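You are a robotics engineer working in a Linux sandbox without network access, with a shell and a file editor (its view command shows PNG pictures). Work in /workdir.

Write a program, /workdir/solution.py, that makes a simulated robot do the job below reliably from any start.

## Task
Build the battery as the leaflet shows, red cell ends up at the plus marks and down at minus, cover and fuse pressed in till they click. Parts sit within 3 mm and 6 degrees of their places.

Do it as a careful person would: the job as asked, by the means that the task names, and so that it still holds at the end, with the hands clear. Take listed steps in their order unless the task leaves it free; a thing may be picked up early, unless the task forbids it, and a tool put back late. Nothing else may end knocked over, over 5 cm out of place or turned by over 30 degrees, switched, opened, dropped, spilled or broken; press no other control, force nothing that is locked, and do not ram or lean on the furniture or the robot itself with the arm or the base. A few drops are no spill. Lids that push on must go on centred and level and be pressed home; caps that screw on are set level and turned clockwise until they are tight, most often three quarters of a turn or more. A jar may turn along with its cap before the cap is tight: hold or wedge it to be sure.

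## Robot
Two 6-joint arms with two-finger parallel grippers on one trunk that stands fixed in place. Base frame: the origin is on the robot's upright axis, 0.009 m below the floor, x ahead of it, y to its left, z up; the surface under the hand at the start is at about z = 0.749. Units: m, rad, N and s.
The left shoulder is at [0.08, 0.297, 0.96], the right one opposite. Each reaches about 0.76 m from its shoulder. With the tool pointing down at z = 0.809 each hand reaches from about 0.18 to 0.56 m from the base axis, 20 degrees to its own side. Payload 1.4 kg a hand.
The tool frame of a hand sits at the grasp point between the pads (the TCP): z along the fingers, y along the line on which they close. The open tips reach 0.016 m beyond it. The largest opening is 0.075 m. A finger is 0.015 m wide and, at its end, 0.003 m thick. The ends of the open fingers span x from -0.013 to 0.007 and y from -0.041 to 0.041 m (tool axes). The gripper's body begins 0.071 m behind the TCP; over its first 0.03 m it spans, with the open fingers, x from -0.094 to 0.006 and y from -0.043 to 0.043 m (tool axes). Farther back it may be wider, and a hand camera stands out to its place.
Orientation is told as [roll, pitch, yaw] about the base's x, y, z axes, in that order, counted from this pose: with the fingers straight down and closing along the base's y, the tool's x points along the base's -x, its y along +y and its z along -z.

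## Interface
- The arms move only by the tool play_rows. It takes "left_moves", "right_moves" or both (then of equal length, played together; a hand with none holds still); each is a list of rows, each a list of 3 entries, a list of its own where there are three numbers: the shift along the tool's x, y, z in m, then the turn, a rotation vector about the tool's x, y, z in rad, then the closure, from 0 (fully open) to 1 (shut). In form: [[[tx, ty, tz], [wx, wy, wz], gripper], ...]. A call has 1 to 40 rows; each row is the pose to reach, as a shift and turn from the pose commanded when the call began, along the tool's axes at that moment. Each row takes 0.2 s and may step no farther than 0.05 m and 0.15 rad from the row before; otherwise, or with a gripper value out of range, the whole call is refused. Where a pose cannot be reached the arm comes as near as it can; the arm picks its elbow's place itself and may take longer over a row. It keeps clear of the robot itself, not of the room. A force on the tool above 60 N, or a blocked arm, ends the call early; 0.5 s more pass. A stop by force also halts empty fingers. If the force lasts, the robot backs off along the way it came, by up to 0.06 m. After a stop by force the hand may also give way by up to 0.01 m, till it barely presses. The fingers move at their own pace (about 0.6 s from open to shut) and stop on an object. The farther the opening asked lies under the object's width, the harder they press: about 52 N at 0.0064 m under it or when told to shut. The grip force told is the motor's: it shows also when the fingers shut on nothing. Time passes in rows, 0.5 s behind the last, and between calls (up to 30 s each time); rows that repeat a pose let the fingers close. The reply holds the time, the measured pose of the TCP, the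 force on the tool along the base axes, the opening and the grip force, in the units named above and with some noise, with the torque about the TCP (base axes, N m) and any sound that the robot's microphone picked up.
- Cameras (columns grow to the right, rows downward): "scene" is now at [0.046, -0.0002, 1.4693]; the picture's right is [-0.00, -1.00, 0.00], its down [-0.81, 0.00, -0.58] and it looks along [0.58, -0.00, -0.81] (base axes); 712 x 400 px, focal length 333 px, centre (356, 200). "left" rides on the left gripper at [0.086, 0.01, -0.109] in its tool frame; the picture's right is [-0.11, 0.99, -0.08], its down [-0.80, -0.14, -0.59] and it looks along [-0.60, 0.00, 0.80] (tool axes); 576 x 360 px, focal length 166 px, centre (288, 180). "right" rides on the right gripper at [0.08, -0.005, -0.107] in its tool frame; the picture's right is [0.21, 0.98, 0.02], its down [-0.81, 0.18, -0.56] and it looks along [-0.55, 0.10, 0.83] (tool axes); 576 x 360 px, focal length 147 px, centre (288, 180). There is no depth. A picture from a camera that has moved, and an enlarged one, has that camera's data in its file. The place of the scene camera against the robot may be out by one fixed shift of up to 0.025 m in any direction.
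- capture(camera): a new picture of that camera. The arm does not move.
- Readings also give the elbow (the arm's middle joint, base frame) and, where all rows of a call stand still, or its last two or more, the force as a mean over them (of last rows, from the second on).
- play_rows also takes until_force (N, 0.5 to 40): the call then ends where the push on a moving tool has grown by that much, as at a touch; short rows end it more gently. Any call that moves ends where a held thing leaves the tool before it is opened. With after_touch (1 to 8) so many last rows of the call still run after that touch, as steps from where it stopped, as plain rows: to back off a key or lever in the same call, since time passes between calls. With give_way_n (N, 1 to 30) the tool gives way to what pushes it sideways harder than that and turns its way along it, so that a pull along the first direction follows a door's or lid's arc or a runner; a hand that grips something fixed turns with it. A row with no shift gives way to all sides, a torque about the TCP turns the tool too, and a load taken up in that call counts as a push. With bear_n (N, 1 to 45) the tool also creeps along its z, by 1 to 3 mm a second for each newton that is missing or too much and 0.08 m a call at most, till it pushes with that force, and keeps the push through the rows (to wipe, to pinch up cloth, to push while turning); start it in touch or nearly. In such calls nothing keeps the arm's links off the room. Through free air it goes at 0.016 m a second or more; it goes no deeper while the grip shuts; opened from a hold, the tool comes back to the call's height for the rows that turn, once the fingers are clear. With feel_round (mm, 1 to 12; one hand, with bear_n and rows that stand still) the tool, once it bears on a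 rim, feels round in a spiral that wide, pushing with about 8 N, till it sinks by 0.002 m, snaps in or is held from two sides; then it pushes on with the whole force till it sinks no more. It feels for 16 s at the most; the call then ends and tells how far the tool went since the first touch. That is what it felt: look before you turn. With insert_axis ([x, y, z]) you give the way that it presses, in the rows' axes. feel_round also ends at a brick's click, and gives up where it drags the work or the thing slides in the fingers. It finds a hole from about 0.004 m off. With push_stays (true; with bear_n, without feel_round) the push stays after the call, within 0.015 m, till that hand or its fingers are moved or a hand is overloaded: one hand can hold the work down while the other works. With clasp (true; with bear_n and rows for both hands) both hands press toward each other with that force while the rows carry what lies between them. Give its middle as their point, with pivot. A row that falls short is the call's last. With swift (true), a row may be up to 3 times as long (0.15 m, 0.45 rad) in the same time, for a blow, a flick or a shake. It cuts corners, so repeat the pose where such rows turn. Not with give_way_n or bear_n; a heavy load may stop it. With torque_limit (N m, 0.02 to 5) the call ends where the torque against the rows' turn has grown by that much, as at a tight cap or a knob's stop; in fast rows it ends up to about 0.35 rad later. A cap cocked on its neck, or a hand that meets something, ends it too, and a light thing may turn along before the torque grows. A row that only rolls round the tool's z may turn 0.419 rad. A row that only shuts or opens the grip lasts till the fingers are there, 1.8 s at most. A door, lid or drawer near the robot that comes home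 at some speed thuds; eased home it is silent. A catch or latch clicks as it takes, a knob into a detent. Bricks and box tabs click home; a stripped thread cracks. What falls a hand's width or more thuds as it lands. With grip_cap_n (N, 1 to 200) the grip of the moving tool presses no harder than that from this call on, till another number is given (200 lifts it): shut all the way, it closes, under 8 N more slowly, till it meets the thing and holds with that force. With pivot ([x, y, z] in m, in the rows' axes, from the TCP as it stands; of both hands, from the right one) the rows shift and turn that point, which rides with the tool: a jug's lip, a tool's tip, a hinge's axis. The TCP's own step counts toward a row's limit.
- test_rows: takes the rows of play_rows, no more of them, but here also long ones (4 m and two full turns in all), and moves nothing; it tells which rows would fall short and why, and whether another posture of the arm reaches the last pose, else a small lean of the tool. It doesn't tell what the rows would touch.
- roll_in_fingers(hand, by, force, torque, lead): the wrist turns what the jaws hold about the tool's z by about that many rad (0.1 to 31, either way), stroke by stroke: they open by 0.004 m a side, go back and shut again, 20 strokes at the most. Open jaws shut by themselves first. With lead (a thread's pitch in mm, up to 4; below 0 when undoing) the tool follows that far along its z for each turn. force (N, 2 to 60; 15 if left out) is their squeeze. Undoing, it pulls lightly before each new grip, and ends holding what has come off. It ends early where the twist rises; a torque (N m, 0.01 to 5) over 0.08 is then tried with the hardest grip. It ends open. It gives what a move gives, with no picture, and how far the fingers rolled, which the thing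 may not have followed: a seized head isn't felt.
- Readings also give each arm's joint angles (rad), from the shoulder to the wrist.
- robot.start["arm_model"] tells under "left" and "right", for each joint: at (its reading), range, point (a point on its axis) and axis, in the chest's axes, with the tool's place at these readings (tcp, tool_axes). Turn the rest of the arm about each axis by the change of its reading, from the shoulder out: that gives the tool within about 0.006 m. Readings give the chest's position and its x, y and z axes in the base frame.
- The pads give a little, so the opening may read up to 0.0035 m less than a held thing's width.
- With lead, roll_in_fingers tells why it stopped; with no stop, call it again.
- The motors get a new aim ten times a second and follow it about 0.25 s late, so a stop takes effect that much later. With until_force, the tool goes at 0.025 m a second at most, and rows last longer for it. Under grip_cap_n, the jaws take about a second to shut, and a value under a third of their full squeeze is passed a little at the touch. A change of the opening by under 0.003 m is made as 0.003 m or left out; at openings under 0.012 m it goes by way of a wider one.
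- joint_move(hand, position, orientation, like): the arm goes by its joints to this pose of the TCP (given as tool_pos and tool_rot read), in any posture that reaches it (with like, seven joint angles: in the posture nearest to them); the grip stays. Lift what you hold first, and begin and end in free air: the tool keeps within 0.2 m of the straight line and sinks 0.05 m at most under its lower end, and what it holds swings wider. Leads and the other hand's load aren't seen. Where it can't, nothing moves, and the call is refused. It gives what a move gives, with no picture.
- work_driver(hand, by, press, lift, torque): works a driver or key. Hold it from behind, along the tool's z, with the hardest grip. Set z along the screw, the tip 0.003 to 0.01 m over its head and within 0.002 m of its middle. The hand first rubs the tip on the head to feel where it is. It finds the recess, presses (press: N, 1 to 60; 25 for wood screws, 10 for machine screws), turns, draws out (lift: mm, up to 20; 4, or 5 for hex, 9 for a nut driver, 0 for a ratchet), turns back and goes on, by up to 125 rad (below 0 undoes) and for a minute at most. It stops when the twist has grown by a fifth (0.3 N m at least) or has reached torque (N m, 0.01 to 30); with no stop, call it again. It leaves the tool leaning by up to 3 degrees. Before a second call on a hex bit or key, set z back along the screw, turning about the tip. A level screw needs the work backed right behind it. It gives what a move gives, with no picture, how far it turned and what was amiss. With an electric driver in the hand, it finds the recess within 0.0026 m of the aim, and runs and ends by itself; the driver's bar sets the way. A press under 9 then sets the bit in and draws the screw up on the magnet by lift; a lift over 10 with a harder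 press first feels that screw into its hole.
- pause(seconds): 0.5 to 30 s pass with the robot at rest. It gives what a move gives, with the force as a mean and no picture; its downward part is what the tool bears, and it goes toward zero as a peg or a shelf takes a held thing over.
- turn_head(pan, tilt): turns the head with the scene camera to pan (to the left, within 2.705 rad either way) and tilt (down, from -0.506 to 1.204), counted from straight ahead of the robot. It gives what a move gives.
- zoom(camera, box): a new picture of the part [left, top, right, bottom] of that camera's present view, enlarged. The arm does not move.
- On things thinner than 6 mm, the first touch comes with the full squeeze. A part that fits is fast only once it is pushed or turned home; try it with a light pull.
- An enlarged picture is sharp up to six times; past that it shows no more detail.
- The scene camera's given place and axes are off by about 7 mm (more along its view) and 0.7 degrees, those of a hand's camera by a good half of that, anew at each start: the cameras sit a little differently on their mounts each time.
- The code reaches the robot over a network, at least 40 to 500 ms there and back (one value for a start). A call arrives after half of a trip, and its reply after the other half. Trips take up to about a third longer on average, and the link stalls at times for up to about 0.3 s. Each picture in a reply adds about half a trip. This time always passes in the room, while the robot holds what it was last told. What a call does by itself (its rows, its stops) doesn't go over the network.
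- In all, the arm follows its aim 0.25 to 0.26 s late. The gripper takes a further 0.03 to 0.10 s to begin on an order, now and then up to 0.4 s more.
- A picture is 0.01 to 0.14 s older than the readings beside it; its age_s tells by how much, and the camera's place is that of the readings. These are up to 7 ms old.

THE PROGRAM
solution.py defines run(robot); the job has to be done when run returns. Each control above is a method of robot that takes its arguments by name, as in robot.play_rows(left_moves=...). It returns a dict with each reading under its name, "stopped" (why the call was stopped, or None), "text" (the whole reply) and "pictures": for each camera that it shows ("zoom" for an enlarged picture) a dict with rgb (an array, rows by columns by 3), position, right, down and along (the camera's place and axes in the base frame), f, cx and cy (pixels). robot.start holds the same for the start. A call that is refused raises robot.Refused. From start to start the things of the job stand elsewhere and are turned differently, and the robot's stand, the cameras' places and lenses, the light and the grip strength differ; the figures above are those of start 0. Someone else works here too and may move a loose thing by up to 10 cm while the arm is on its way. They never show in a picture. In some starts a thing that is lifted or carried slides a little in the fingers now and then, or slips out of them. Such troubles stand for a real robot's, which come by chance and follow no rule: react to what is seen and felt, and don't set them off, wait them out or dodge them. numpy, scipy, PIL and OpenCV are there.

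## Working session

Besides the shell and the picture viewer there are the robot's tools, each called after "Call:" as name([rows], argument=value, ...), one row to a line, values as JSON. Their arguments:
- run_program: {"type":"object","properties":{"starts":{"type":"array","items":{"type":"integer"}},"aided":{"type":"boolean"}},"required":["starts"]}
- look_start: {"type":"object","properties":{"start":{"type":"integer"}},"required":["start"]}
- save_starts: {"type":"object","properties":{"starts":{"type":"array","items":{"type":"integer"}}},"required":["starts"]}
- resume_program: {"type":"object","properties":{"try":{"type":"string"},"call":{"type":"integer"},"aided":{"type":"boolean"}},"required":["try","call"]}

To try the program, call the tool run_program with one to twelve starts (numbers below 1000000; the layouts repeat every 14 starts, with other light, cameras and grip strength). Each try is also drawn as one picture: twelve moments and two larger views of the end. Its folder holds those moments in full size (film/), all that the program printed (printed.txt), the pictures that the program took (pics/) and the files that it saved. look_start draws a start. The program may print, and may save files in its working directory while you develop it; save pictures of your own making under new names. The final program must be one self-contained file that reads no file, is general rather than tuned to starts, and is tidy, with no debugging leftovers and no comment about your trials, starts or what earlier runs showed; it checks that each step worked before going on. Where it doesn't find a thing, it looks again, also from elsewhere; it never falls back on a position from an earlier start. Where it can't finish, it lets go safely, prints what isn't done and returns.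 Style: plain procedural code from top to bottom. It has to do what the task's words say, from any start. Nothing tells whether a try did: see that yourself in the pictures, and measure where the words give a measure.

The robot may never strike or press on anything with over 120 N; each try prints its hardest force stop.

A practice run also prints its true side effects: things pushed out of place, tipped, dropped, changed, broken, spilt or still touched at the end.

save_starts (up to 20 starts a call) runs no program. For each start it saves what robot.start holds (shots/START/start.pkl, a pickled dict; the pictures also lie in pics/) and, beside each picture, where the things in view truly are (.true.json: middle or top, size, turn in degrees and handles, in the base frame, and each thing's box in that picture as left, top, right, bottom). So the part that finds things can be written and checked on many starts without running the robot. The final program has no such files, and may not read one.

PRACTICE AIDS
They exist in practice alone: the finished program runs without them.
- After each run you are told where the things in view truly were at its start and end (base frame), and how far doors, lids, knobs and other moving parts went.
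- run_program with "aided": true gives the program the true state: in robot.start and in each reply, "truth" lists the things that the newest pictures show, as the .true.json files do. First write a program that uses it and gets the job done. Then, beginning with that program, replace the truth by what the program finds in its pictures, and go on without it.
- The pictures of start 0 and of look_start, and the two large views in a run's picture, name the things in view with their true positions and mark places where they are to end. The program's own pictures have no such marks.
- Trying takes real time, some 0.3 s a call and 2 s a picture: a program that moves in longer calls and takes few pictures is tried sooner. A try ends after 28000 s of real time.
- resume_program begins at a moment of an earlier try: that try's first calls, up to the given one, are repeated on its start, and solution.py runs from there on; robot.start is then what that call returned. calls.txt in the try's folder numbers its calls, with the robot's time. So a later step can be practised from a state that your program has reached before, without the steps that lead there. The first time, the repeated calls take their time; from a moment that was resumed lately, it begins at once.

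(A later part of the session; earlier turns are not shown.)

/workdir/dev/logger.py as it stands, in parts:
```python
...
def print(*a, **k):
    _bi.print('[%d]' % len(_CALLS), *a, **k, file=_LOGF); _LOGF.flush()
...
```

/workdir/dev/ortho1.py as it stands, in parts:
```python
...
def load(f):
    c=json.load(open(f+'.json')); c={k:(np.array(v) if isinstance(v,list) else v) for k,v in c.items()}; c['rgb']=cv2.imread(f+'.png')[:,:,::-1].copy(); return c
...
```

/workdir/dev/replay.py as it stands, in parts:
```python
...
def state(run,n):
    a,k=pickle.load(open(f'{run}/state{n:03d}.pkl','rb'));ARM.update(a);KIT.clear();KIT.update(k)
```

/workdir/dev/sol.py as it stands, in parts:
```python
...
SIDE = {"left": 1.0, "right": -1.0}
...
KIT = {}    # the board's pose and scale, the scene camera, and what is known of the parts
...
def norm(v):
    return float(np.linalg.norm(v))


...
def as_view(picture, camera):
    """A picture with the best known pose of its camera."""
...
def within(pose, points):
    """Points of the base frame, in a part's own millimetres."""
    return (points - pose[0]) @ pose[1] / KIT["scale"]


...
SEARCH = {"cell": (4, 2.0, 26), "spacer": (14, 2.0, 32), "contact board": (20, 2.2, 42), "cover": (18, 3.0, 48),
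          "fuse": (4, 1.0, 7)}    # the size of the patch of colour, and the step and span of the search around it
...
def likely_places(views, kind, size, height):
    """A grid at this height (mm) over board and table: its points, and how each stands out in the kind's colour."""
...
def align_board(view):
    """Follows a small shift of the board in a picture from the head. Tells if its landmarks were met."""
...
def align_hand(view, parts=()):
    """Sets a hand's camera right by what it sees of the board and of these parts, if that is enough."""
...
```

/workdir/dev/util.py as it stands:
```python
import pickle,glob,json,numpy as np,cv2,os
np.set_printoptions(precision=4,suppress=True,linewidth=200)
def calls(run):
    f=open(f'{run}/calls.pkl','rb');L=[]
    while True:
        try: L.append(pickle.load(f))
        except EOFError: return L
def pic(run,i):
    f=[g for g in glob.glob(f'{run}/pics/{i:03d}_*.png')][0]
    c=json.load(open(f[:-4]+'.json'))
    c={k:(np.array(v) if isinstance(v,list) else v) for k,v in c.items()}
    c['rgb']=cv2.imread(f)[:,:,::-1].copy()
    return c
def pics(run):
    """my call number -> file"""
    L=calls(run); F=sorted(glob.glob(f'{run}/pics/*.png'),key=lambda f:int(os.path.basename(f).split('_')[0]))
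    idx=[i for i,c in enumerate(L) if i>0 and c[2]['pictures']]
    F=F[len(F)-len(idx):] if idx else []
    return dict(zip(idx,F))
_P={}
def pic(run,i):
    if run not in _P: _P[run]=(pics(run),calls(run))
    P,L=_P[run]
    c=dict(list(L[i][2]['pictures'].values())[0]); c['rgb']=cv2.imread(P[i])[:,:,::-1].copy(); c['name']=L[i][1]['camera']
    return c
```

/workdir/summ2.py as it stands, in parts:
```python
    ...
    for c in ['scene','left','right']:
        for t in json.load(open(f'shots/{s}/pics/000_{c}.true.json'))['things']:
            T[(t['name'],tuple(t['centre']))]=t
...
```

```bash
cd /workdir && cat src/8_handle.py
```

```text
# ---------------------------------------------------------------- taking and putting

FINGERTIPS = TIP + [[0, -0.01, 0], [0, 0.01, 0]]


def lifted(hand, pose, height):
    """Motor angles for the pose raised to this height, with the tool leaning outward as far as that needs."""
    axis = unit(np.cross(pose[0] - shoulder(hand), UP))
    tries = [motor_angles(hand, (np.r_[pose[0][:2], height], turn(lean * axis) @ pose[1])) for lean in np.arange(0, 0.8, 0.03)]
    return np.clip(next((q for q in tries if joint_margin(q) > 0), max(tries, key=joint_margin)), JOINT_LOW, JOINT_HIGH)


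def route_to(hand, end, held=None):
    """Motor angles up from where the hand is, across above everything, and down to the end pose."""
    start, maps = true_pose(hand), height_maps(others(held))
    cloud = gripper_cloud(hand, 5 * round(200 * ARM[hand]["width"]))
    if held:
        cloud = np.vstack([cloud, held["grip"][0] + part_cloud(held["kind"]) @ held["grip"][1].T])
    for height in np.arange(min(start[0][2], end[0][2], 0.99), 1.0, 0.01):
        across = np.linspace(*[lifted(hand, pose, max(height, pose[0][2])) for pose in (start, end)], 30)
        if not any(crowding(maps, shifted(true_pose(hand, q), -0.018 * UP), cloud) for q in across):
            break
    up, down = [[lifted(hand, pose, z) for z in np.arange(pose[0][2], height, 0.015)] for pose in (start, end)]
    return up[1:] + list(across) + down[::-1]


def travel(robot, hand, end, held=None):
    return glide(robot, {hand: route_to(hand, end, held)}, 0.12 if held else 0.17)


def go_to_rest(robot, *hands):
    glide(robot, {hand: route_to(hand, rest_pose(hand)) for hand in hands}, 0.17)
    for hand in hands:
        ARM[hand]["local"] = np.zeros(6)


def refit(views, part, spread, holder=None, odds=0.8, reach=12):
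    """Brings the part's pose and the arms' calibration into line with the pictures. Tells if the part is there."""
    before = part["pose"], {hand: arm["local"] for hand, arm in ARM.items()}
    from_hands = [view for view in views if view["camera"] in ARM]
    for reaches in ((reach, 5, 4), (4, 3, 2, 2)):
        pose, corrections, met, missed = fit_part(views, part, spread, reaches, True, holder)
        for view in from_hands:
            correct_arm(view, corrections[view["camera"]])
        part["pose"] = compose(true_pose(holder), pose) if holder else pose
    dev_fit(views, part, before, met, missed, holder)  # DEV
    if met < max(20, odds * missed):
        part["pose"] = before[0]
        for view in from_hands:
            correct_arm(view, before[1][view["camera"]] - ARM[view["camera"]]["local"])
        return False
    if holder:
        part["grip"] = pose
    return True


def start_from_best(views, part, poses, spread):
    """Gives the part that one of the poses from which it fits the pictures best, and tells which it is."""
    scores = []
    for pose in poses:
        part["pose"] = pose
        met, missed = fit_part(views, part, spread, (14, 4, 3, 3), True)[2:]
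        scores.append((met - missed) / (met + missed + 20))
    print("guesses", np.round(scores, 2))  # DEV
    part["pose"] = poses[np.argmax(scores)]
    return np.argmax(scores)


def close_views(robot, cameras, part, point, marks=()):
    views = [look_at(robot, camera, point, 3.6 if part["kind"] == "fuse" else 2.2) for camera in cameras]
    for view in views:
        if view["camera"] in ARM:
            align_hand(view, marks)
    return views


def likeliest_grip(views, hand, part):
    """Tries all the ways in which the part may have slid and swung between the pads."""
    tool, pad = true_pose(hand), mid_pad(6)
    step, swing = (0.0005, 0.06) if part["kind"] == "fuse" else (0.001, 0.025)
    slides = step * np.array([(x, 0, z) for x in range(-14, 15) for z in range(-14, 15)])
    outlines, found = [], []
    for view in views:
        outline, seen = visible_outline(view, part)
        outline = outline[seen & in_picture(view, project(view, at(part["pose"], outline[:, :3])))]
        outlines += [(view, outline[::1 + len(outline) // 90])] * (len(outline) > 0)
    for angle in swing * np.arange(-12, 13):
        grip = compose((pad - ry(angle) @ pad, ry(angle)), part["grip"])
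        scores = -np.linalg.norm(slides, axis=1) / step - abs(angle) / swing
        for view, outline in outlines:
            outline = placed(outline, compose(tool, grip))
            across = traced(view, outline)[2] * max(1, 0.8 * step * view["f"] / norm(view["pose"][0] - tool[0]))
            scores += contrast(view, outline, project(view, outline[:, :3] + (slides @ tool[1].T)[:, None]), across).sum(1)
        found.append((scores.max(), shifted(grip, slides[scores.argmax()])))
    grip = max(found, key=lambda f: f[0])[1]
    print("slid", ((compose(grip, invert(part["grip"]))[0] + (grip[1] @ part["grip"][1].T - np.eye(3)) @ pad) * 1000).round(1), np.degrees(turn_vector(grip[1] @ part["grip"][1].T)[1]).round(1))  # DEV
    return grip


def measure_held(robot, hand, part, focus):
    """Measures how the part lies in the fingers. Tells if it was seen there."""
    part["pose"] = compose(true_pose(hand), part["grip"])
    views = close_views(robot, ("scene", OTHER[hand], hand), part, focus)
    part["pose"] = compose(true_pose(hand), part["grip"])
    part["pose"] = compose(true_pose(hand), likeliest_grip(views, hand, part))
    return refit(views, part, IN_FINGERS, hand, reach=5 if part["kind"] in ("cell", "fuse") else 20)


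def holding(hand, hold):
    return -0.0045 < ARM[hand]["width"] - hold["width"] < 0.003


def height_left(hand, goal, points):
    return -shortfall(hand, goal, points)[0][:, 2].mean()


def swing_to(hand, goal, points):
    """Motor angles after the swing of the shoulder that brings the points to their height at the goal."""
    miss, J = shortfall(hand, goal, points)
    return ARM[hand]["q"] + [0, miss[:, 2].mean() / J[:, 2, 1].mean(), 0, 0, 0, 0]


def take(robot, plan):
    """Picks the part up as planned. Tells if it is in the fingers."""
    hand, part, hold = plan["hand"], plan["part"], plan["grasp"]
    part["pose"] = pose = plan["from"]
    ARM[hand].update(opening=hold["opening"] / 1000, local=np.zeros(6))
    if not travel(robot, hand, backed(compose(pose, hold["pose"]), 0.012, 0.02)):
        return False
    middle, spread = middle_of(part), spread_of(part)
    views = close_views(robot, ("scene", hand), part, middle, KIT["loose"])
    reverse = compose((middle - rz(np.pi) @ middle, rz(np.pi)), pose)
    if part["kind"] == "fuse" and abs(pose[1][2, 2]) < 0.5 and start_from_best(views, part, [pose, reverse], spread):
        print("The fuse lies the other way round.")
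        return False
    if not refit(views, part, spread):
        print("The", part["kind"], "is not where it was.")
        forget(part)
        KIT["near_views"] = views[1:]
        return False
    goal, room = compose(part["pose"], hold["pose"]), hold["opening"] / 1000 - hold["width"]
    rise = 0.005 if room > 0.011 else 0.017
    if not move(robot, hand, backed(goal, 0.012, rise), shifted(goal, rise * UP), speed=0.05):
        return False
    trim(robot, hand, goal, FINGERTIPS, np.clip(room / 10, 0.0005, 0.0014))
    glide(robot, {hand: [swing_to(hand, shifted(goal, max(rise - 0.008, 0) * UP), FINGERTIPS)]}, 0.02, False)
    if rise > 0.008:
        move(robot, hand, goal, speed=0.02, free=False)
    print("at grasp", (compose(invert(goal), true_pose(hand))[0] * 1000).round(1))  # DEV
    if norm(true_pose(hand)[0] - goal[0]) < 0.006:
        set_opening(robot, hand, 0.0)
        found, nominal = compose(invert(true_pose(hand)), part["pose"]), invert(hold["pose"])
        part["grip"] = np.where([1, 0, 1], found[0], nominal[0]), nominal[1]
        print("gripped", ARM[hand]["width"], round(hold["width"], 4), (compose(invert(goal), true_pose(hand))[0] * 1000).round(1))  # DEV
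        if holding(hand, hold) and move(robot, hand, shifted(true_pose(hand), 0.022 * UP), speed=0.05, free=False) and holding(hand, hold):
            return True
    print("The", part["kind"], "was not gripped.")
    let_go(robot, hand, hold["opening"])
    return False


def let_go(robot, hand, opening):
    """Stops pushing, opens the fingers to so many millimetres, and draws them back."""
    bear(robot, hand, 0)
    set_opening(robot, hand, opening / 1000)
    pose = backed(true_pose(hand))
    move(robot, hand, pose, shifted(pose, 0.02 * UP), speed=0.05, free=False)


def lowest_points(part, pose):
    """Points of the held part, in the tool's frame, that lead the way as it is lowered to the pose."""
    points = np.vstack(SOLIDS[part["kind"]])
    heights = points @ pose[1][2]
    points = points[heights < heights.min() + 1]
    return at(part["grip"], points.mean(0, keepdims=True) if part["kind"] == "cell" else points[np.argsort(points @ [0.1, 1, 0.1])[[0, -1]]])


def tool_for(part, pose):
    """The tool's pose that has the held part at this pose."""
    return compose(pose, invert(part["grip"]))


def carry(robot, plan, pose):
    """Brings the held part to this pose. Tells if it is still in the fingers."""
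    hand, part = plan["hand"], plan["part"]
    ARM[hand]["local"] = ARM[hand]["local"] / 2
    return travel(robot, hand, tool_for(part, pose), part) and holding(hand, plan["grasp"])


def put_down(robot, plan):
    """Sets the held part on a free place."""
    hand, part = plan["hand"], plan["part"]
    if carry(robot, plan, shifted(plan["to"], 0.02 * UP)):
        measure_held(robot, hand, part, middle_of(dict(part, pose=plan["to"])) + 0.02 * UP)
        goal = tool_for(part, plan["to"])
        move(robot, hand, shifted(goal, 0.012 * UP), shifted(goal, (plan["drop"] or -0.005) * UP), speed=0.03, free=False)
    let_go(robot, hand, plan["grasp"]["opening"])
    part.update(pose=plan["to"], propped=False)


def put_aside(robot, plan):
    """Sets the held part on the best free place for this grasp, or else back where it was."""
    part, key = plan["part"], (plan["hand"], plan["number"])
    maps = height_maps(others(part))
    tables = [stand(maps, part["kind"], pose, [(0, 0)]) for pose in spare_poses(maps, part)]
    ways = [table[key] for table in tables if key in table] or [(0, plan["from"])]
    put_down(robot, dict(plan, to=min(ways, key=lambda way: way[0])[1], drop=0))


def watch(robot, hand, point):
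    """Brings the hand's camera near to the point, from its own side."""
    R = rest_pose(hand)[1]
    ARM[hand]["opening"] = 0.0
    travel(robot, hand, (point + [-0.07, 0.27 * SIDE[hand], 0.11] - R @ ARM[hand]["mount"][0], R))


def lower_in(robot, plan, goal, points):
    """Lowers the held part from the mouth of its seat step by step, rubbing it round if it sticks. Tells if it is in far enough."""
    hand, (_, entry, _, enough) = plan["hand"], np.multiply(SEATS[plan["part"]["kind"]], KIT["scale"])
    end, forces = plan["drop"] if plan["drop"] > 0.004 else -0.004, [3, 6]
    left, stuck = height_left(hand, goal, points), False
    while left > min(enough, plan["drop"] + 0.003) and holding(hand, plan["grasp"]):
        if stuck and (not forces or left > entry + 0.006) or norm(shortfall(hand, goal, points)[0].mean(0)[:2]) > 0.008:
            return left < enough
        if stuck:
            bear(robot, hand, forces.pop(0), points.mean(0), 1.5)
        else:
            step = 0.01 if left > entry - 0.004 else 0.025
            move(robot, hand, shifted(goal, max(left - step, end) * UP), speed=0.03, free=False)
        left, stuck = height_left(hand, goal, points), height_left(hand, goal, points) > left - 0.004
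        print("lowered", len(forces), (shortfall(hand, goal, points)[0].mean(0) * 1000).round(1), plan["drop"])  # DEV
    return left < enough


def wedge_in(robot, plan, goal, points):
    """Works the blades of the held fuse down the funnel of its socket. Tells if the cameras show them there."""
    hand, part, seat = plan["hand"], plan["part"], plan["to"]
    for force, rub in ((4, 0), (8, 2), (12, 3), (16, 3), (0, 0)):
        bear(robot, hand, force, points.mean(0), rub)
    seen = measure_held(robot, hand, part, seat[0] + 0.007 * UP)
    u, v, z = within(seat, part["pose"][0])
    print("wedged", seen, np.round([u, v, z], 1), np.degrees(turn_vector(seat[1].T @ part["pose"][1])).round(1))  # DEV
    return seen and abs(u) < 1.0 and abs(v) < 2.2 and z < SEATS["fuse"][3]


def insert(robot, plan):
    """Brings the held part over its seat and puts it in. Tells if it went in."""
    hand, part, seat = plan["hand"], plan["part"], plan["to"]
    _, entry, clear, _ = np.multiply(SEATS[part["kind"]], KIT["scale"])
    focus, fine = seat[0] + entry * UP, part["kind"] == "fuse"
    if not carry(robot, plan, shifted(seat, (clear + 0.018) * UP)):
        return False
    if fine:
        watch(robot, OTHER[hand], focus)
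    for attempt in range(3):
        if not holding(hand, plan["grasp"]) or not measure_held(robot, hand, part, focus):
            return False
        goal, points = tool_for(part, seat), lowest_points(part, seat)
        rises = np.linspace(max(height_left(hand, goal, points), entry + 0.012), entry + 0.006, 6)
        if not glide(robot, {hand: [lifted(hand, goal, goal[0][2] + z) for z in rises]}, 0.05) or not holding(hand, plan["grasp"]):
            return False
        for _ in range(3 if fine or attempt else 1):
            measure_held(robot, hand, part, focus)
            goal, points = tool_for(part, seat), lowest_points(part, seat)
            if not trim(robot, hand, shifted(goal, entry * UP), points, 0.0005):
                break
        if height_left(hand, goal, points) < entry + 0.014:
            glide(robot, {hand: [swing_to(hand, shifted(goal, (entry - 0.003) * UP), points)]}, 0.02, False)
            print("entering", (shortfall(hand, shifted(goal, entry * UP), points)[0].mean(0) * 1000).round(1))  # DEV
            if (wedge_in if fine else lower_in)(robot, plan, goal, points):
                return True
        print("The", part["kind"], "did not go in.")
        rise = 0.014 + max(entry - height_left(hand, goal, points), 0)
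        move(robot, hand, shifted(true_pose(hand), rise * UP), speed=0.04, free=False)
    return False


def top_of(part):
    axis = part["pose"][1][:, 2]
    return part["pose"][0] + axis * np.sign(axis[2]) * KIT["scale"] * np.vstack(SOLIDS[part["kind"]])[:, 2].max()


def press_home(robot, part, most):
    """Presses on the part's top with the fingers a little apart, harder and harder till a little past its click."""
    maps, opening, ways = height_maps(others(None)), 9, []
    for hand, lean, bearing in itertools.product(SIDE, (0, 2, 4, 7, 10, 15, 20), range(-90, 91, 15) if part["kind"] == "cell" else [0]):
        R = KIT["board"][1] @ tool_axes(*np.radians([bearing, lean]))
        ways.append((pose_cost(maps, hand, (top_of(part) + 0.005 * UP - R @ TIP, R), opening, 0.003) + lean / 2, hand, R))
    cost, hand, R = min(ways, key=lambda way: way[0])
    ARM[hand].update(opening=opening / 1000, local=np.zeros(6))
    if cost < np.inf and travel(robot, hand, (top_of(part) + 0.02 * UP - R @ TIP, R)):
        refit(close_views(robot, ("scene", hand), part, top_of(part), [part]), part, STANDING_PROUD)
        goal, clicks = (top_of(part) - R @ TIP, R), KIT["clicks"]
        move(robot, hand, shifted(goal, 0.006 * UP), speed=0.04)
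        trim(robot, hand, goal, TIP[None], 0.0007)
        glide(robot, {hand: [swing_to(hand, shifted(goal, -0.002 * UP), TIP[None])]}, 0.02, False)
        for force in range(5, most + 1, 5):
            if force > most or not bear(robot, hand, force) or norm(shortfall(hand, goal, TIP[None])[0][0, :2]) > 0.007:
                break
            if KIT["clicks"] > clicks:
                most = min(most, force + 10)
            print("press", force, (shortfall(hand, goal, TIP[None])[0][0] * 1000).round(1), ARM[hand]["force"], ARM[hand]["width"])  # DEV
        print("pressed", force, KIT["clicks"] - clicks, R[2, 2])  # DEV
        let_go(robot, hand, opening)
    go_to_rest(robot, hand)


def slide_board(robot, goal, tolerance):
    """Takes the board by both handles and slides it to the goal."""
    maps, grips = height_maps(others(None)), {}
    for hand, side in SIDE.items():
        holds = [grasp((u, side * HANDLE_V, HANDLE_TOP - 4), R, mid_pad(8), 8)["pose"] for u in (-30, 0, 30) for R in leaning(0, range(0, 45, 5))]
        costs = [pose_cost(maps, hand, compose(KIT["board"], hold), 26) + (0 if reachable(hand, compose(goal, hold)) else np.inf) for hold in holds]
        if min(costs) == np.inf:
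            return False
        grips[hand] = compose(KIT["board"], holds[np.argmin(costs)])
        ARM[hand].update(opening=0.026, local=np.zeros(6))
    arrived = (glide(robot, {hand: route_to(hand, shifted(grips[hand], 0.04 * UP)) for hand in SIDE}, 0.17)
               and glide(robot, {hand: straight(hand, [grips[hand]]) for hand in SIDE}, 0.05))
    if arrived and all(0.003 < set_opening(robot, hand, 0.0) < 0.012 for hand in SIDE):
        ends = {hand: compose(goal, compose(invert(KIT["board"]), true_pose(hand))) for hand in SIDE}
        force = 3.0
        for _ in range(50):
            left = {hand: (ends[hand][0] - true_pose(hand)[0]) * [1, 1, 0] for hand in SIDE}
            far = max(map(norm, left.values()))
            print("slide", [(d * 1000).round(1) for d in left.values()], round(force, 1))  # DEV
            if far < tolerance or force > 20:
                break
            step, aims = min(0.02, 0.7 * far), {}
            for hand, arm in ARM.items():
                q = motor_angles(hand, shifted(ends[hand], left[hand] * (step / far - 1)))
                aims[hand] = list(np.linspace(arm["aim"], q - arm["sag"] + strain(hand, force * left[hand] / far), 5)[1:])
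            if not play(robot, aims):
                break
            gone = far - max(norm((ends[hand][0] - true_pose(hand)[0])[:2]) for hand in SIDE)
            force += (2.0 if far > 0.02 else 1.0) * np.clip(0.8 - gone / step, -1, 1)
        play(robot, {hand: list(np.linspace(arm["aim"], arm["q"] - arm["sag"], 5)) for hand, arm in ARM.items()})
        put_board(shifted(goal, -sum(left.values()) / 2))
    for hand in SIDE:
        set_opening(robot, hand, 0.026)
    glide(robot, {hand: straight(hand, [shifted(true_pose(hand), 0.045 * UP)]) for hand in SIDE}, 0.05, False)
    go_to_rest(robot, *SIDE)
    return find_board(robot)
```

```bash
cd /workdir && cat dev/replay.py && cat dev/logger.py && cat build.sh res.sh brief.sh lg.sh && ls runs/028_start1 | head -50
```

```text
import sys; sys.path.insert(0,'/workdir/dev')
from util import *
import sol
from sol import *
class Fake:
    def __init__(s,run): s.start=calls(run)[0][2]
def show(view,outlines,name='a.png',sc=2,hits=None):
    im=cv2.resize(view['image'][:,:,::-1].clip(0,255).astype(np.uint8),None,fx=sc,fy=sc,interpolation=cv2.INTER_CUBIC)
    for k,p in enumerate(project(view,outlines[:,:3])):
        if np.abs(p).max()<5000: cv2.circle(im,tuple(((p*sc-.5)*16).astype(int)),16,(0,255,255) if hits is None or hits[k] else (255,0,255),-1,cv2.LINE_AA,4)
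    if name: cv2.imwrite(name,im)
    return im
def truth(run,upto=10**9):
    T={}
    for c in calls(run)[:upto]:
        t=c[2].get('truth',[])
        if isinstance(t,dict): t=t.get('things',sum([v['things'] if isinstance(v,dict) else v for v in t.values()],[]))
        for x in t: T.setdefault((x['name'],tuple(np.round(x['centre'],2))),x)
    return list(T.values())
def true_board(run):
    b=[t for t in truth(run) if t['name']=='battery kit board'][0]
    s=b['size'][0]/.6
    return np.array([b['centre'][0],b['centre'][1],b['foot_top_z'][0]+.012*s]),s,b['yaw']+90
def begin(run):
    L=calls(run); set_up(Fake(run))
    KIT.update(scale=0.001,f=L[0][2]['pictures']['scene']['f'])
    KIT['camera']=camera_pose(pic(run,5))
    keep=sol.look; sol.look=lambda r,c,p: as_view(pic(run,6),'scene')
    find_board(None); sol.look=keep
    return L
RUNS=[f'runs/010_start{i}' for i in (0,1,2,3,5,7,8,9,10,11,12,13)]
def draw_parts(v,parts,sc=1):
    O=[]
    for p in parts:
        o=placed(part_outline(p,within(p['pose'],v['pose'][0])),p['pose']);O.append(o[~hidden(v['pose'][0],o[:,:3],solids_of(parts))])
    return show(v,np.vstack(O),None,sc)
def case(run,n):
    who,a,k,part,V=pickle.load(open(f'{run}/case{n:03d}.pkl','rb'));ARM.update(a);KIT.clear();KIT.update(k)
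    for i,v in enumerate(V): v['image']=cv2.GaussianBlur(pic(run,n-len(V)+1+i)['rgb'].astype(np.float32),(0,0),.8)
    for v in V:
        if v['camera'] in ARM and 'stoop' in KIT: v['pose']=hand_camera(v['camera'],true_pose(v['camera'],v['q']))
    return who,part,V
def serve(V):
    it=iter(V); sol.look_at=lambda *a: next(it)
_CALLS=[]
exec("def dev_fit"+open('/workdir/dev/logger.py').read().split("def dev_fit")[1].split("def dev_save")[0].replace("'fit%03d%s.jpg' % (len(_CALLS), tag)","'/workdir/a.png'").replace(", [1, 95]",""))
sol.dev_fit=dev_fit
def state(run,n):
    a,k=pickle.load(open(f'{run}/state{n:03d}.pkl','rb'));ARM.update(a);KIT.clear();KIT.update(k)

# ---- development logging wrapper
import pickle as _pickle, time as _time, traceback as _tb, builtins as _bi
_LOGF = open('log.txt', 'w')
_CALLS = []
def print(*a, **k):
    _bi.print('[%d]' % len(_CALLS), *a, **k, file=_LOGF); _LOGF.flush()
np.set_printoptions(precision=4, suppress=True, linewidth=200)
class _Log:
    def __init__(s, r):
        s._r = r; s.start = r.start; s.Refused = r.Refused; s._f = open('calls.pkl', 'wb'); s._put('start', {}, r.start)
    def _put(s, n, k, r):
        d = {a: b for a, b in r.items() if a != 'pictures'}
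        d['pictures'] = {c: {a: b for a, b in p.items() if a != 'rgb'} for c, p in r.get('pictures', {}).items()}
        _pickle.dump((n, k, d, _time.time()), s._f); s._f.flush()
    def __getattr__(s, n):
        def f(**k):
            r = getattr(s._r, n)(**k); _CALLS.append(n); s._put(n, k, r)
            for l in r.get('text', '').split('\n'):
                if n != 'test_rows' and any(w in l for w in ('leant', 'out of reach', 'heard', 'left the', 'slip')): print('TEXT', l[:150])
            return r
        return f
_run = run
def run(robot):
    t = _time.time()
    try:
        _run(_Log(robot))
    except Exception:
        print(_tb.format_exc()); _bi.print(_tb.format_exc()[-500:])
    _bi.print('real s', round(_time.time() - t), 'cpu', round(_time.process_time()))
def dev_fit(views, part, before, met, missed, holder, tag=''):
    m, shown, hits = KIT['last_fit']; ims = {}; k = 0; stats = []
    for v, o, _ in m:
        im = ims.setdefault(v['camera'], (255 * (v['image'][:, :, ::-1] / 255) ** .7).astype(np.uint8).copy())
        for p, s, h in zip(project(v, o[:, :3]), shown[k:], hits[k:]):
            if s: im[int(p[1]), int(p[0])] = (0, 255, 255) if h else (255, 0, 255)
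        stats.append(f"{v['camera'][0]}{hits[k:k+len(o)].sum()}/{shown[k:k+len(o)].sum()}"); k += len(o)
    cv2.imwrite('fit%03d%s.jpg' % (len(_CALLS), tag), np.hstack([im[20:380, 68:644] if im.shape[0] > 360 else im for im in ims.values()]), [1, 95])
    d = compose(invert(before[0]), part['pose'])
    extra = ('grip change', ((compose(invert(true_pose(holder)), part['pose'])[0] - part['grip'][0]) * 1000).round(1)) if holder else ()
    print('fit', part['kind'], *stats, 'moved', ((part['pose'][0] - before[0][0]) * 1000).round(1), np.degrees(turn_vector(d[1])).round(1), *extra, (ARM[views[-1]['camera']]['local'] * 1000).round())
def dev_save(name):
    _pickle.dump((ARM, {k: v for k, v in KIT.items() if k != 'last_fit'}), open('state%03d.pkl' % len(_CALLS), 'wb')); print('STATE', name)
def dev_load(path):
    a, k = _pickle.load(open(path, 'rb')); ARM.update(a); KIT.update({'failed': [], 'clicks': 0}); KIT.update(k)
import sys as _sys
_close_views = close_views
def close_views(robot, cameras, part, point, marks=()):
    before = _pickle.loads(_pickle.dumps(ARM))
    views = _close_views(robot, cameras, part, point, marks)
    for h in ARM: before[h]['q'] = ARM[h]['q']
    _pickle.dump((_sys._getframe(1).f_code.co_name, before, {k: v for k, v in KIT.items() if k not in ('last_fit', 'near_views')}, part, [dict(v, image=None) for v in views]), open('case%03d.pkl' % len(_CALLS), 'wb'))
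    return views
#!/bin/bash
# build.sh [extra files]: dev build with logger;  build.sh final: clean build
cd /workdir
cat src/*.py > dev/sol.py
if [ "$1" = final ]; then grep -v '# DEV$' dev/sol.py > solution.py; else cat dev/sol.py "$@" dev/logger.py > solution.py; fi
python3 -m py_compile solution.py
#!/bin/bash
# res.sh RUN CALL 'python statements'
cat > /workdir/dev/resume.py <<F

def run(robot):
    dev_load('/workdir/runs/$1/state$(printf %03d $2).pkl')
    $3
F
/workdir/build.sh /workdir/dev/resume.py
#!/bin/bash
# brief.sh RUN : notable lines of a run
for r in "$@"; do for d in /workdir/runs/$r*; do echo "== $d $(tail -1 $d/log.txt | cut -c1-200)"
grep -v "glide\|trim\|slid\|STATE\|guesses\|sight\|board 0\|entering\|gripped 0\|at grasp\|press [0-9]\|lowered 2\|let go True\|\] fit\|found\|calibrated" $d/log.txt | sed 's/  */ /g' | awk '/PLAN cell.*True/{p=$0;next} /SEATED cell/{n++; p=""; next} {if(p)print p; p=""; print}' | cut -c1-130; done; done
#!/bin/bash
# lg.sh RUN from to [exclude regex]
awk -F'[][]' -v a=$2 -v b=$3 '$2>=a && $2<=b' /workdir/runs/$1/log.txt | grep -v "${4:-glide\|trim}" | sed 's/  */ /g' | cut -c1-170
calls.pkl
calls.txt
case107.pkl
case116.pkl
case120.pkl
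case135.pkl
case141.pkl
case149.pkl
case153.pkl
case168.pkl
case174.pkl
case184.pkl
case188.pkl
case203.pkl
case209.pkl
case221.pkl
case225.pkl
case237.pkl
case243.pkl
case252.pkl
case256.pkl
case268.pkl
case274.pkl
case283.pkl
case287.pkl
case301.pkl
case307.pkl
case317.pkl
case321.pkl
case335.pkl
case341.pkl
case349.pkl
case353.pkl
case364.pkl
case370.pkl
case380.pkl
case384.pkl
case397.pkl
case403.pkl
case413.pkl
case417.pkl
case433.pkl
case439.pkl
case448.pkl
case452.pkl
case468.pkl
case476.pkl
case485.pkl
case494.pkl
case503.pkl
```

```bash
cd /workdir && grep -v glide runs/028_start1/log.txt | head -150 | cut -c1-200
```

```text
[6] board 0
[6] board 0.8666666666666667
[9] found spacer [ -19. -176.   11.] [-0.    0.01  1.  ] 180 0
[9] found contact board [  78. -194.    5.] [-0.   0.1  1. ] 225 4
[9] found cell [-21. 155.  32.] [ 0. -0. -1.] 60 2
[9] found cell [-66. 156.  32.] [ 0.  0. -1.] 71 19
[9] found cell [-108.  281.   32.] [-0.01 -0.    1.  ] 79 11
[9] found cell [-67. 230.  32.] [-0.  0.  1.] 66 5
[9] found cell [-32.  83.  32.] [ 0. -0. -1.] 85 5
[9] found cell [-22. 205.  32.] [-0.  0.  1.] 64 6
[9] found cell [-112.  105.   32.] [0. 0. 1.] 65 6
[9] found cell [-124.  226.   32.] [ 0. -0. -1.] 86 5
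[9] found cell [-83.  63.  32.] [-0.  0.  1.] 80 10
[9] found cell [-112.  155.   32.] [-0. -0. -1.] 62 0
[43] sight left 0.94
[43] sight left 0.87
[43] sight left 0.9
[43] sight left 0.97
[43] sight left 0.92
[43] sight left 0.92
[43] sight right 0.95
[43] sight right 0.9
[43] sight right 0.87
[43] sight right 0.89
[43] sight right 0.91
[43] sight right 0.96
[43] sighting errors [1. 1. 1. 3. 1. 2. 1. 1. 2. 2. 3. 1.]
[43] calibrated [ 0.561  -0.0548  0.7496] 5.15 0.9501 [-0.    -0.013]
[43] STATE start
[48] found cover [ 68. 133.  27.] [1.   0.08 0.01] 272 13
[52] slide [array([-170.3,  -15.3,    0. ]), array([-170.4,  -15.4,    0. ])] 3.0
[53] slide [array([-166.6,  -14.8,   -0. ]), array([-166.6,  -15.4,   -0. ])] 4.2
[54] slide [array([-166.1,  -14.6,   -0. ]), array([-166.2,  -14.9,   -0. ])] 5.8
[55] slide [array([-163.4,  -14.1,   -0. ]), array([-161.1,  -14.6,   -0. ])] 7.1
[56] slide [array([-158.6,  -13.8,   -0. ]), array([-155.9,  -14.1,    0. ])] 8.2
[57] slide [array([-147.9,  -13.2,   -0. ]), array([-143.2,  -13.4,    0. ])] 8.7
[58] slide [array([-129.2,  -12.6,   -0. ]), array([-125.9,  -12.8,    0. ])] 8.5
[59] slide [array([-108. ,  -12.5,   -0. ]), array([-100.8,  -12.3,   -0. ])] 8.0
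[60] slide [array([-87.7, -11.3,  -0. ]), array([-78.4, -11.6,  -0. ])] 7.5
[61] slide [array([-69.4, -10.2,  -0. ]), array([-60.4, -10.6,  -0. ])] 7.3
[62] slide [array([-53.1,  -8.6,  -0. ]), array([-45.9,  -8.6,   0. ])] 7.3
[63] slide [array([-36.6,  -6.5,  -0. ]), array([-31.6,  -7. ,   0. ])] 7.2
[64] slide [array([-22.1,  -3.6,  -0. ]), array([-19. ,  -4.2,  -0. ])] 7.3
[65] slide [array([-12.4,  -1.8,  -0. ]), array([-8.4, -2.6,  0. ])] 7.7
[66] slide [array([-11.1,  -1.8,  -0. ]), array([-8.4, -2.4, -0. ])] 8.3
[67] slide [array([-9.9, -1.9, -0. ]), array([-7.4, -2.3,  0. ])] 9.0
[68] slide [array([-9. , -1.8, -0. ]), array([-7.3, -2.1,  0. ])] 9.7
[74] board 0.9458955223880597
[74] BOARD [15.1  2.5  0. ] [ 0.   0.  -0.4]
[98] sight left 0.98
[98] sight left 0.91
[98] sight left 0.85
[98] sight left 0.94
[98] sight left 0.97
[98] sight left 0.94
[98] sight right 0.93
[98] sight right 0.93
[98] sight right 0.91
[98] sight right 0.9
[98] sight right 0.97
[98] sight right 0.97
[98] sighting errors [2. 2. 2. 2. 1. 2. 2. 1. 2. 3. 3. 1. 1. 2. 3. 2. 3. 1. 2. 1. 1. 2. 3. 1.]
[98] calibrated [ 0.4043 -0.0682  0.7491] 4.75 0.9484 [-0.0001 -0.0132]
[99] STATE 0
[104] found fuse [ -28. -154.    9.] [-0.45 -0.9  -0.  ] 32 10
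[104] PLAN cell right 2.2 True 0 14 0.017 [-83.  63.  32.] [11. 22. 37.]
[107] fit cell s52/70 s197/225 r70/89 r316/339 moved [-0.2  0.2  0.5] [ 0.4 -0.   0.6] [-0. -3.  5. -2. -4. -2.]
[108] trim right 2.72 [-10.4  -0.   -0. ] [ 826.7  592.4 1713.4  628.    -9.8  -27.7]
[109] trim right 1.29 [-4.4 -0.  -0. ] [ 827.2  591.4 1714.   621.4   -7.7  -26.1]
[110] at grasp [-0.4 -0.4 -2. ]
[111] gripped 0.0162 0.0171 [-0.1 -0.3 -1.5]
[116] slid [ 1.  0. -1.] 0.0
[116] fit cell s54/60 s286/312 l31/42 l281/294 r49/73 r164/201 moved [-0.6  0.1  1.6] [-0.6 -0.8 -0.1] grip change [ 1.2 -0.1 -1.8] [ 3.  3.  2. -1. -3.  1.]
[120] slid [ 0. -0. -0.] 0.0
[120] fit cell s52/61 s269/296 l31/42 l256/269 r64/75 r162/193 moved [ 0.1  0.2 -0.4] [ 0.1 -0.  -0.1] grip change [-0.2  0.   0.6] [6. 0. 1. 3. 7. 3.]
[120] trim right 2.84 [-8.5  5.4 -0. ] [ 623.   744.  1343.4  856.8  -14.5  -59.6]
[121] trim right 1.87 [ 6.2  0.  -0. ] [ 623.9  742.3 1341.1  844.3   -7.8  -58.7]
[122] trim right 2.25 [-7.   3.5 -0. ] [ 624.2  741.1 1342.8  855.9  -10.4  -60.5]
[123] trim right 2.95 [ 9.9 -3.1  0. ] [ 624.2  741.6 1342.4  839.5   -5.4  -60.4]
[124] trim right 1.56 [-0.   6.7 -0. ] [ 625.1  739.4 1346.4  846.1  -11.7  -59.5]
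[125] trim right 0.09 [-0. -0.  0.] [ 626.   740.4 1343.9  848.1   -2.9  -60.6]
[126] entering [0.1 0.2 1. ]
[127] lowered 2 [ 0.9  0.6 -6.1] 0
[128] lowered 2 [ 0.9  0.3 -0.2] 0
[128] let go True 0.0161
[135] fit cell s51/67 s334/370 l54/66 l251/268 r54/66 r345/357 moved [-0.3 -0.1  0.1] [-0.3  0.2  0. ] [-2.  1. -1.  0.  2. -2.]
[135] SEATED cell [-0.3 -0.1  0.1] 0.4
[135] STATE 1
[138] PLAN cell right 2.5 True 0 14 0.017 [-112.  105.   32.] [ 11. -22.  37.]
[141] fit cell s52/68 s86/89 r51/70 r293/315 moved [-0.4 -0.1  0.3] [-0.1  0.4  0.2] [ 2. -3.  8. -4.  0.  2.]
[142] trim right 1.33 [-4.3 -0.   0. ] [ 938.   633.3 1638.3  680.8   56.1  334.7]
[143] at grasp [-0.3 -0.3 -1.8]
[144] gripped 0.0165 0.0171 [-0.1 -0.3 -1.7]
[149] slid [ 1.  0. -1.] -1.4
[149] fit cell s53/65 s245/279 l40/48 l259/272 r50/80 r215/236 moved [-0.2  0.4  0.6] [-0.1 -0.1 -0.1] grip change [ 0.5  0.  -1.3] [5. 1. 1. 2. 2. 4.]
[153] slid [0. 0. 1.] 0.0
[153] fit cell s54/66 s235/265 l25/32 l251/268 r65/79 r196/228 moved [ 0.4  0.2 -0.2] [-0. -0. -0.] grip change [-0.4  0.   1.3] [ 5. -0. -1.  7.  3.  5.]
[153] trim right 1.81 [-3.2 -6.7  0. ] [ 524.9  684.2 1450.5  827.9   18.5  103.3]
[154] trim right 1.31 [-4.   3.1 -0. ] [ 526.3  681.5 1451.4  827.9   12.   103.6]
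[155] trim right 0.98 [-3.1 -3.1  0. ] [ 526.2  680.7 1452.8  824.9   17.2  103.4]
[156] trim right 2.5 [ 7.   5.8 -0. ] [ 527.9  681.4 1450.4  817.9   11.   102.9]
[157] trim right 1.29 [-4.2 -0.   0. ] [ 528.5  680.9 1451.5  828.1   19.2  104.7]
[158] trim right 0.74 [-3.1  3.1 -0. ] [ 529.4  680.5 1452.7  824.2   17.7  105.6]
[159] entering [ 1.3 -0.   1. ]
[160] lowered 2 [ -0.2  -0.2 -10.7] 0
[161] lowered 2 [ 0.6 -0.7 -0.3] 0
[161] let go True 0.0164
[168] fit cell s53/66 s299/343 l42/55 l267/279 r54/66 r332/348 moved [-0.1 -0.2  0.1] [-0.2  0.2  0. ] [-2. -1.  6. -5. -1. -3.]
[168] SEATED cell [-0.1 -0.2  0.1] 0.3
[168] STATE 2
[171] PLAN cell right 2.7 True 0 33 0.017 [-32.  83.  32.] [11. 44. 37.]
[174] fit cell s83/90 s286/300 r82/89 r163/200 moved [-0.6  0.2  0.7] [-0.3  0.3 -0.1] [-1.  1.  3.  4. -8. -7.]
[175] trim right 2.63 [-6.1 10.8 -0. ] [ 790.5  948.5 1087.2 1066.7  -16.2  -56.5]
[176] trim right 2.64 [ 9.2  4.7 -0. ] [ 792.4  947.4 1085.4 1052.9   -5.1  -55.5]
[177] trim right 0.6 [-0.  0.  0.] [ 793.3  946.8 1086.1 1063.6    0.4  -56.6]
[178] at grasp [2.3 1.  3.9]
[179] gripped 0.0166 0.0171 [2.1 1.  3.9]
[184] slid [1. 0. 0.] 0.0
[184] fit cell s39/53 s277/319 l32/52 l303/311 r53/78 r217/245 moved [-0.5  0.3  0.6] [ 0.1 -0.4 -0.1] grip change [ 1.3 -0.  -0.8] [ 5.  3.  8. -1. -1. -4.]
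[188] slid [ 0. -0.  0.] 0.0
[188] fit cell s47/53 s255/296 l29/51 l292/302 r42/56 r210/236 moved [ 0.1  0.2 -0.3] [-0.5 -0.3 -0.2] grip change [-0.2  0.   0. ] [-2. -1.  7. -0. -8. -7.]
[188] trim right 0.7 [-0.   3.1 -0. ] [ 727.9  937.9 1024.3 1141.9   -5.4 -736.9]
[189] trim right 0.69 [-3.1 -0.  -0. ] [ 726.6  933.3 1028.2 1141.    -4.6 -739. ]
[190] trim right 1.44 [ 4.7 -0.   0. ] [ 725.2  933.3 1027.2 1134.7   -7.  -738.1]
[191] trim right 0.86 [-3.1 -3.1  0. ] [ 724.8  934.4 1025.  1143.6   -6.7 -737.7]
[192] trim right 1.27 [ 3.1  5.1 -0. ] [ 724.6  932.5 1028.5 1136.7  -14.2 -737.7]
[193] trim right 0.69 [-3.1  3.1 -0. ] [ 725.8  932.8 1027.4 1141.4   -8.  -737.6]
[194] entering [1.3 0.3 1.6]
[195] lowered 2 [ 0.3 -0.1 -7.1] 0
[196] lowered 2 [ 1.4 -0.   0.2] 0
[196] let go True 0.0164
[203] fit cell s56/56 s321/370 l31/56 l290/303 r36/43 r292/318 moved [-0.5 -0.3  0.1] [-0.2  0.2 -0. ] [-4. -2.  3.  0. -0. -4.]
[203] SEATED cell [-0.5 -0.3  0.2] 0.3
[203] STATE 3
[206] PLAN cell left 2.9 True 0 35 0.017 [-22. 155.  32.] [11. -0. 37.]
[209] fit cell s27/29 s221/268 l56/62 l328/342 moved [0.2 0.2 0.4] [ 0.  -0.1 -0.3] [ 6.  4. -7.  5.  6.  3.]
[210] trim left 2.77 [-11.9  -0.   -0. ] [-634.2  442.6 1971.5  346.2  -46.9 -104.2]
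[211] trim left 2.34 [-9.8  0.  -0. ] [-632.4  442.3 1970.1  345.8  -46.2 -104.2]
[212] trim left 2.45 [-10.2   0.   -0. ] [-632.1  441.9 1970.3  346.1  -46.1 -104. ]
[213] trim left 2.43 [-9.9  4.  -0. ] [-631.8  442.1 1970.3  345.8  -46.  -103.6]
[214] trim left 1.39 [-6.  0. -0.] [-630.2  442.2 1969.6  342.7  -39.1 -103. ]
[215] at grasp [ 0.8  0.7 -1.3]
[216] gripped 0.0165 0.0171 [ 0.8  0.7 -1.3]
[221] slid [ 1.  0. -1.] -1.4
[221] fit cell s30/44 s242/291 r50/67 r266/299 l50/77 l331/371 moved [-0.4  0.1  0.2] [ 0.4 -0.4 -0. ] grip change [ 0.8 -0.1 -1. ] [10. -0.  3.  1.  5.  6.]
[225] slid [-0.  0.  0.] 0.0
[225] fit cell s34/42 s221/281 r22/45 r260/293 l22/49 l315/359 moved [ 0.  -0.2  0.6] [0.  0.1 0. ] grip change [-0.4  0.  -0.6] [10. -1.  3.  1. 12.  8.]
[225] trim left 3.19 [ -4.8 -12.3   0. ] [-805.   946.   986.3  926.2  181.6  651.6]
[226] trim left 0.79 [-3.1  3.1 -0. ] [-803.3  943.6  985.8  923.   170.   653. ]
[227] trim left 0.31 [-3.1 -0.   0. ] [-802.8  942.   989.1  920.1  175.   653.1]
```

```bash
cd /workdir && cat > dev/t9.py <<'E'
from replay import *
run='runs/028_start1'
L=calls(run)
for i in (44,45,46,47,48,99,100,101,102,103,104): print(i,L[i][0],L[i][1])
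ims=[]
for st,ids,sid in ((43,(44,45,46),(47,48)),(99,(100,101,102),(103,104))):
    state(run,st)
    V=[as_view(pic(run,i),'scene') for i in ids]
    align_board(V[0])
    S=[as_view(pic(run,i),h) for i,h in zip(sid,SIDE)]
    for v in S: align_hand(v)
    size,step,span=SEARCH['fuse']
    pts,val=likely_places(V,'fuse',size,2.3)
    for k in range(8):
        p=pts[val.argmax()];print(within(KIT['board'],p).round(),val.max().round(3)); val[np.linalg.norm(pts-p,axis=1)<0.009]=0
    ims.append(np.hstack([V[2]['image'],cv2.resize(S[1]['image'],(640,400))]))
cv2.imwrite('a.png',np.vstack(ims)[:,:,::-1])
E
python3 dev/t9.py
```

```text
44 zoom {'camera': 'scene', 'box': [259, 137, 459, 249]}
45 zoom {'camera': 'scene', 'box': [191, 145, 401, 263]}
46 zoom {'camera': 'scene', 'box': [322, 129, 512, 236]}
47 zoom {'camera': 'left', 'box': [217, 108, 314, 169]}
48 zoom {'camera': 'right', 'box': [253, 119, 364, 188]}
99 zoom {'camera': 'scene', 'box': [306, 205, 425, 272]}
100 zoom {'camera': 'scene', 'box': [248, 168, 492, 305]}
101 zoom {'camera': 'scene', 'box': [171, 176, 428, 321]}
102 zoom {'camera': 'scene', 'box': [318, 159, 549, 289]}
103 zoom {'camera': 'left', 'box': [147, 78, 286, 165]}
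104 zoom {'camera': 'right', 'box': [261, 67, 441, 179]}
[  28. -164.    2.] 0.251
[   2. -158.    2.] 0.244
[   2. -180.    2.] 0.244
[ -20. -180.    2.] 0.242
[ -20. -158.    2.] 0.239
[  26. -154.    2.] 0.234
[  34. -172.    2.] 0.222
[ -20. -204.    2.] 0.222
[  26. -164.    2.] 0.264
[  24. -154.    2.] 0.256
[ -22. -158.    2.] 0.252
[   0. -158.    2.] 0.246
[  34. -170.    2.] 0.246
[   0. -180.    2.] 0.241
[ -22. -180.    2.] 0.234
[ 126. -246.    2.] 0.232[ WARN:0@0.954] global loadsave.cpp:1063 imwrite_ Unsupported depth image for selected encoder is fallbacked to CV_8U.
```

View /workdir/a.png

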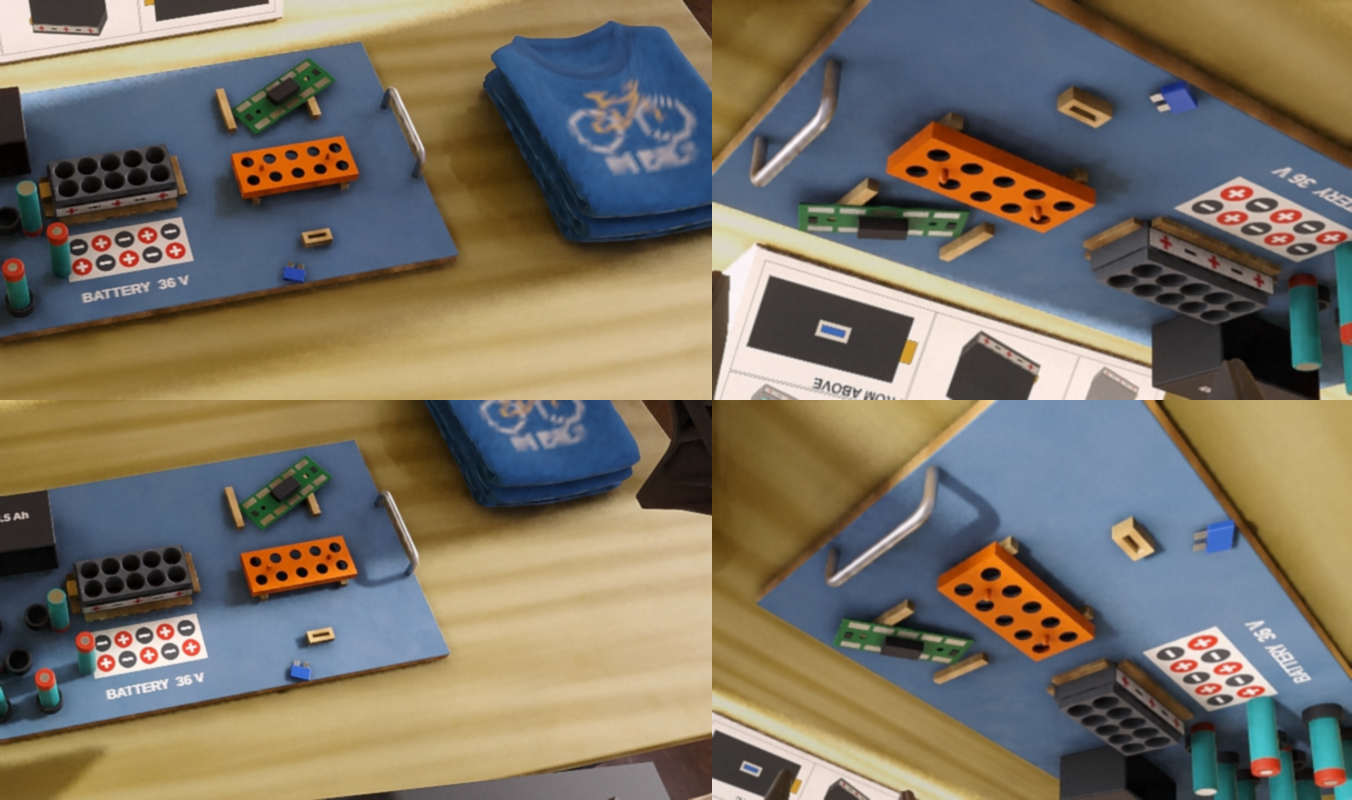

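```bash
cd /workdir && cat > dev/t10.py <<'E'
from replay import *
import json,glob
for n in range(54):
    d=f'shots/{n}/pics/'
    fs=glob.glob(d+'*scene.true.json')
    if not fs: continue
    T=json.load(open(fs[0])); T=T['things'] if isinstance(T,dict) else T
    im=cv2.imread(fs[0].replace('.true.json','.png'))[:,:,::-1].astype(np.float32)
    f=[t for t in T if 'fuse' in t['name']]; b=[t for t in T if t['name']=='battery kit board']
    if not f or not b: print(n,'-');continue
    k=[k for k in f[0] if 'box' in k][0]
    l,t,r,bt=map(int,f[0][k]); P=im[t:bt+1,l:r+1].reshape(-1,3)+12
    l,t,r,bt=map(int,b[0][k]); B=im[t:bt+1,l:r+1].reshape(-1,3)+12
    B=B[(B[:,2]>B[:,0]*1.15)]
    lk=lambda P:(P[...,2]-P[...,1])/(P[...,2]+P[...,1]+60)
    print(n,n%14,P[lk(P).argmax()]-12,lk(P).max().round(2),np.median(B,0)-12,np.percentile(lk(B),(5,50,95)).round(2))
E
python3 dev/t10.py
```

```text
0 -
1 -
2 -
3 -
4 -Traceback (most recent call last):
  File "/workdir/dev/t10.py", line 11, in <module>
    k=[k for k in f[0] if 'box' in k][0]
      ~~~~~~~~~~~~~~~~~~~~~~~~~~~~~~~^^^
IndexError: list index out of range
```

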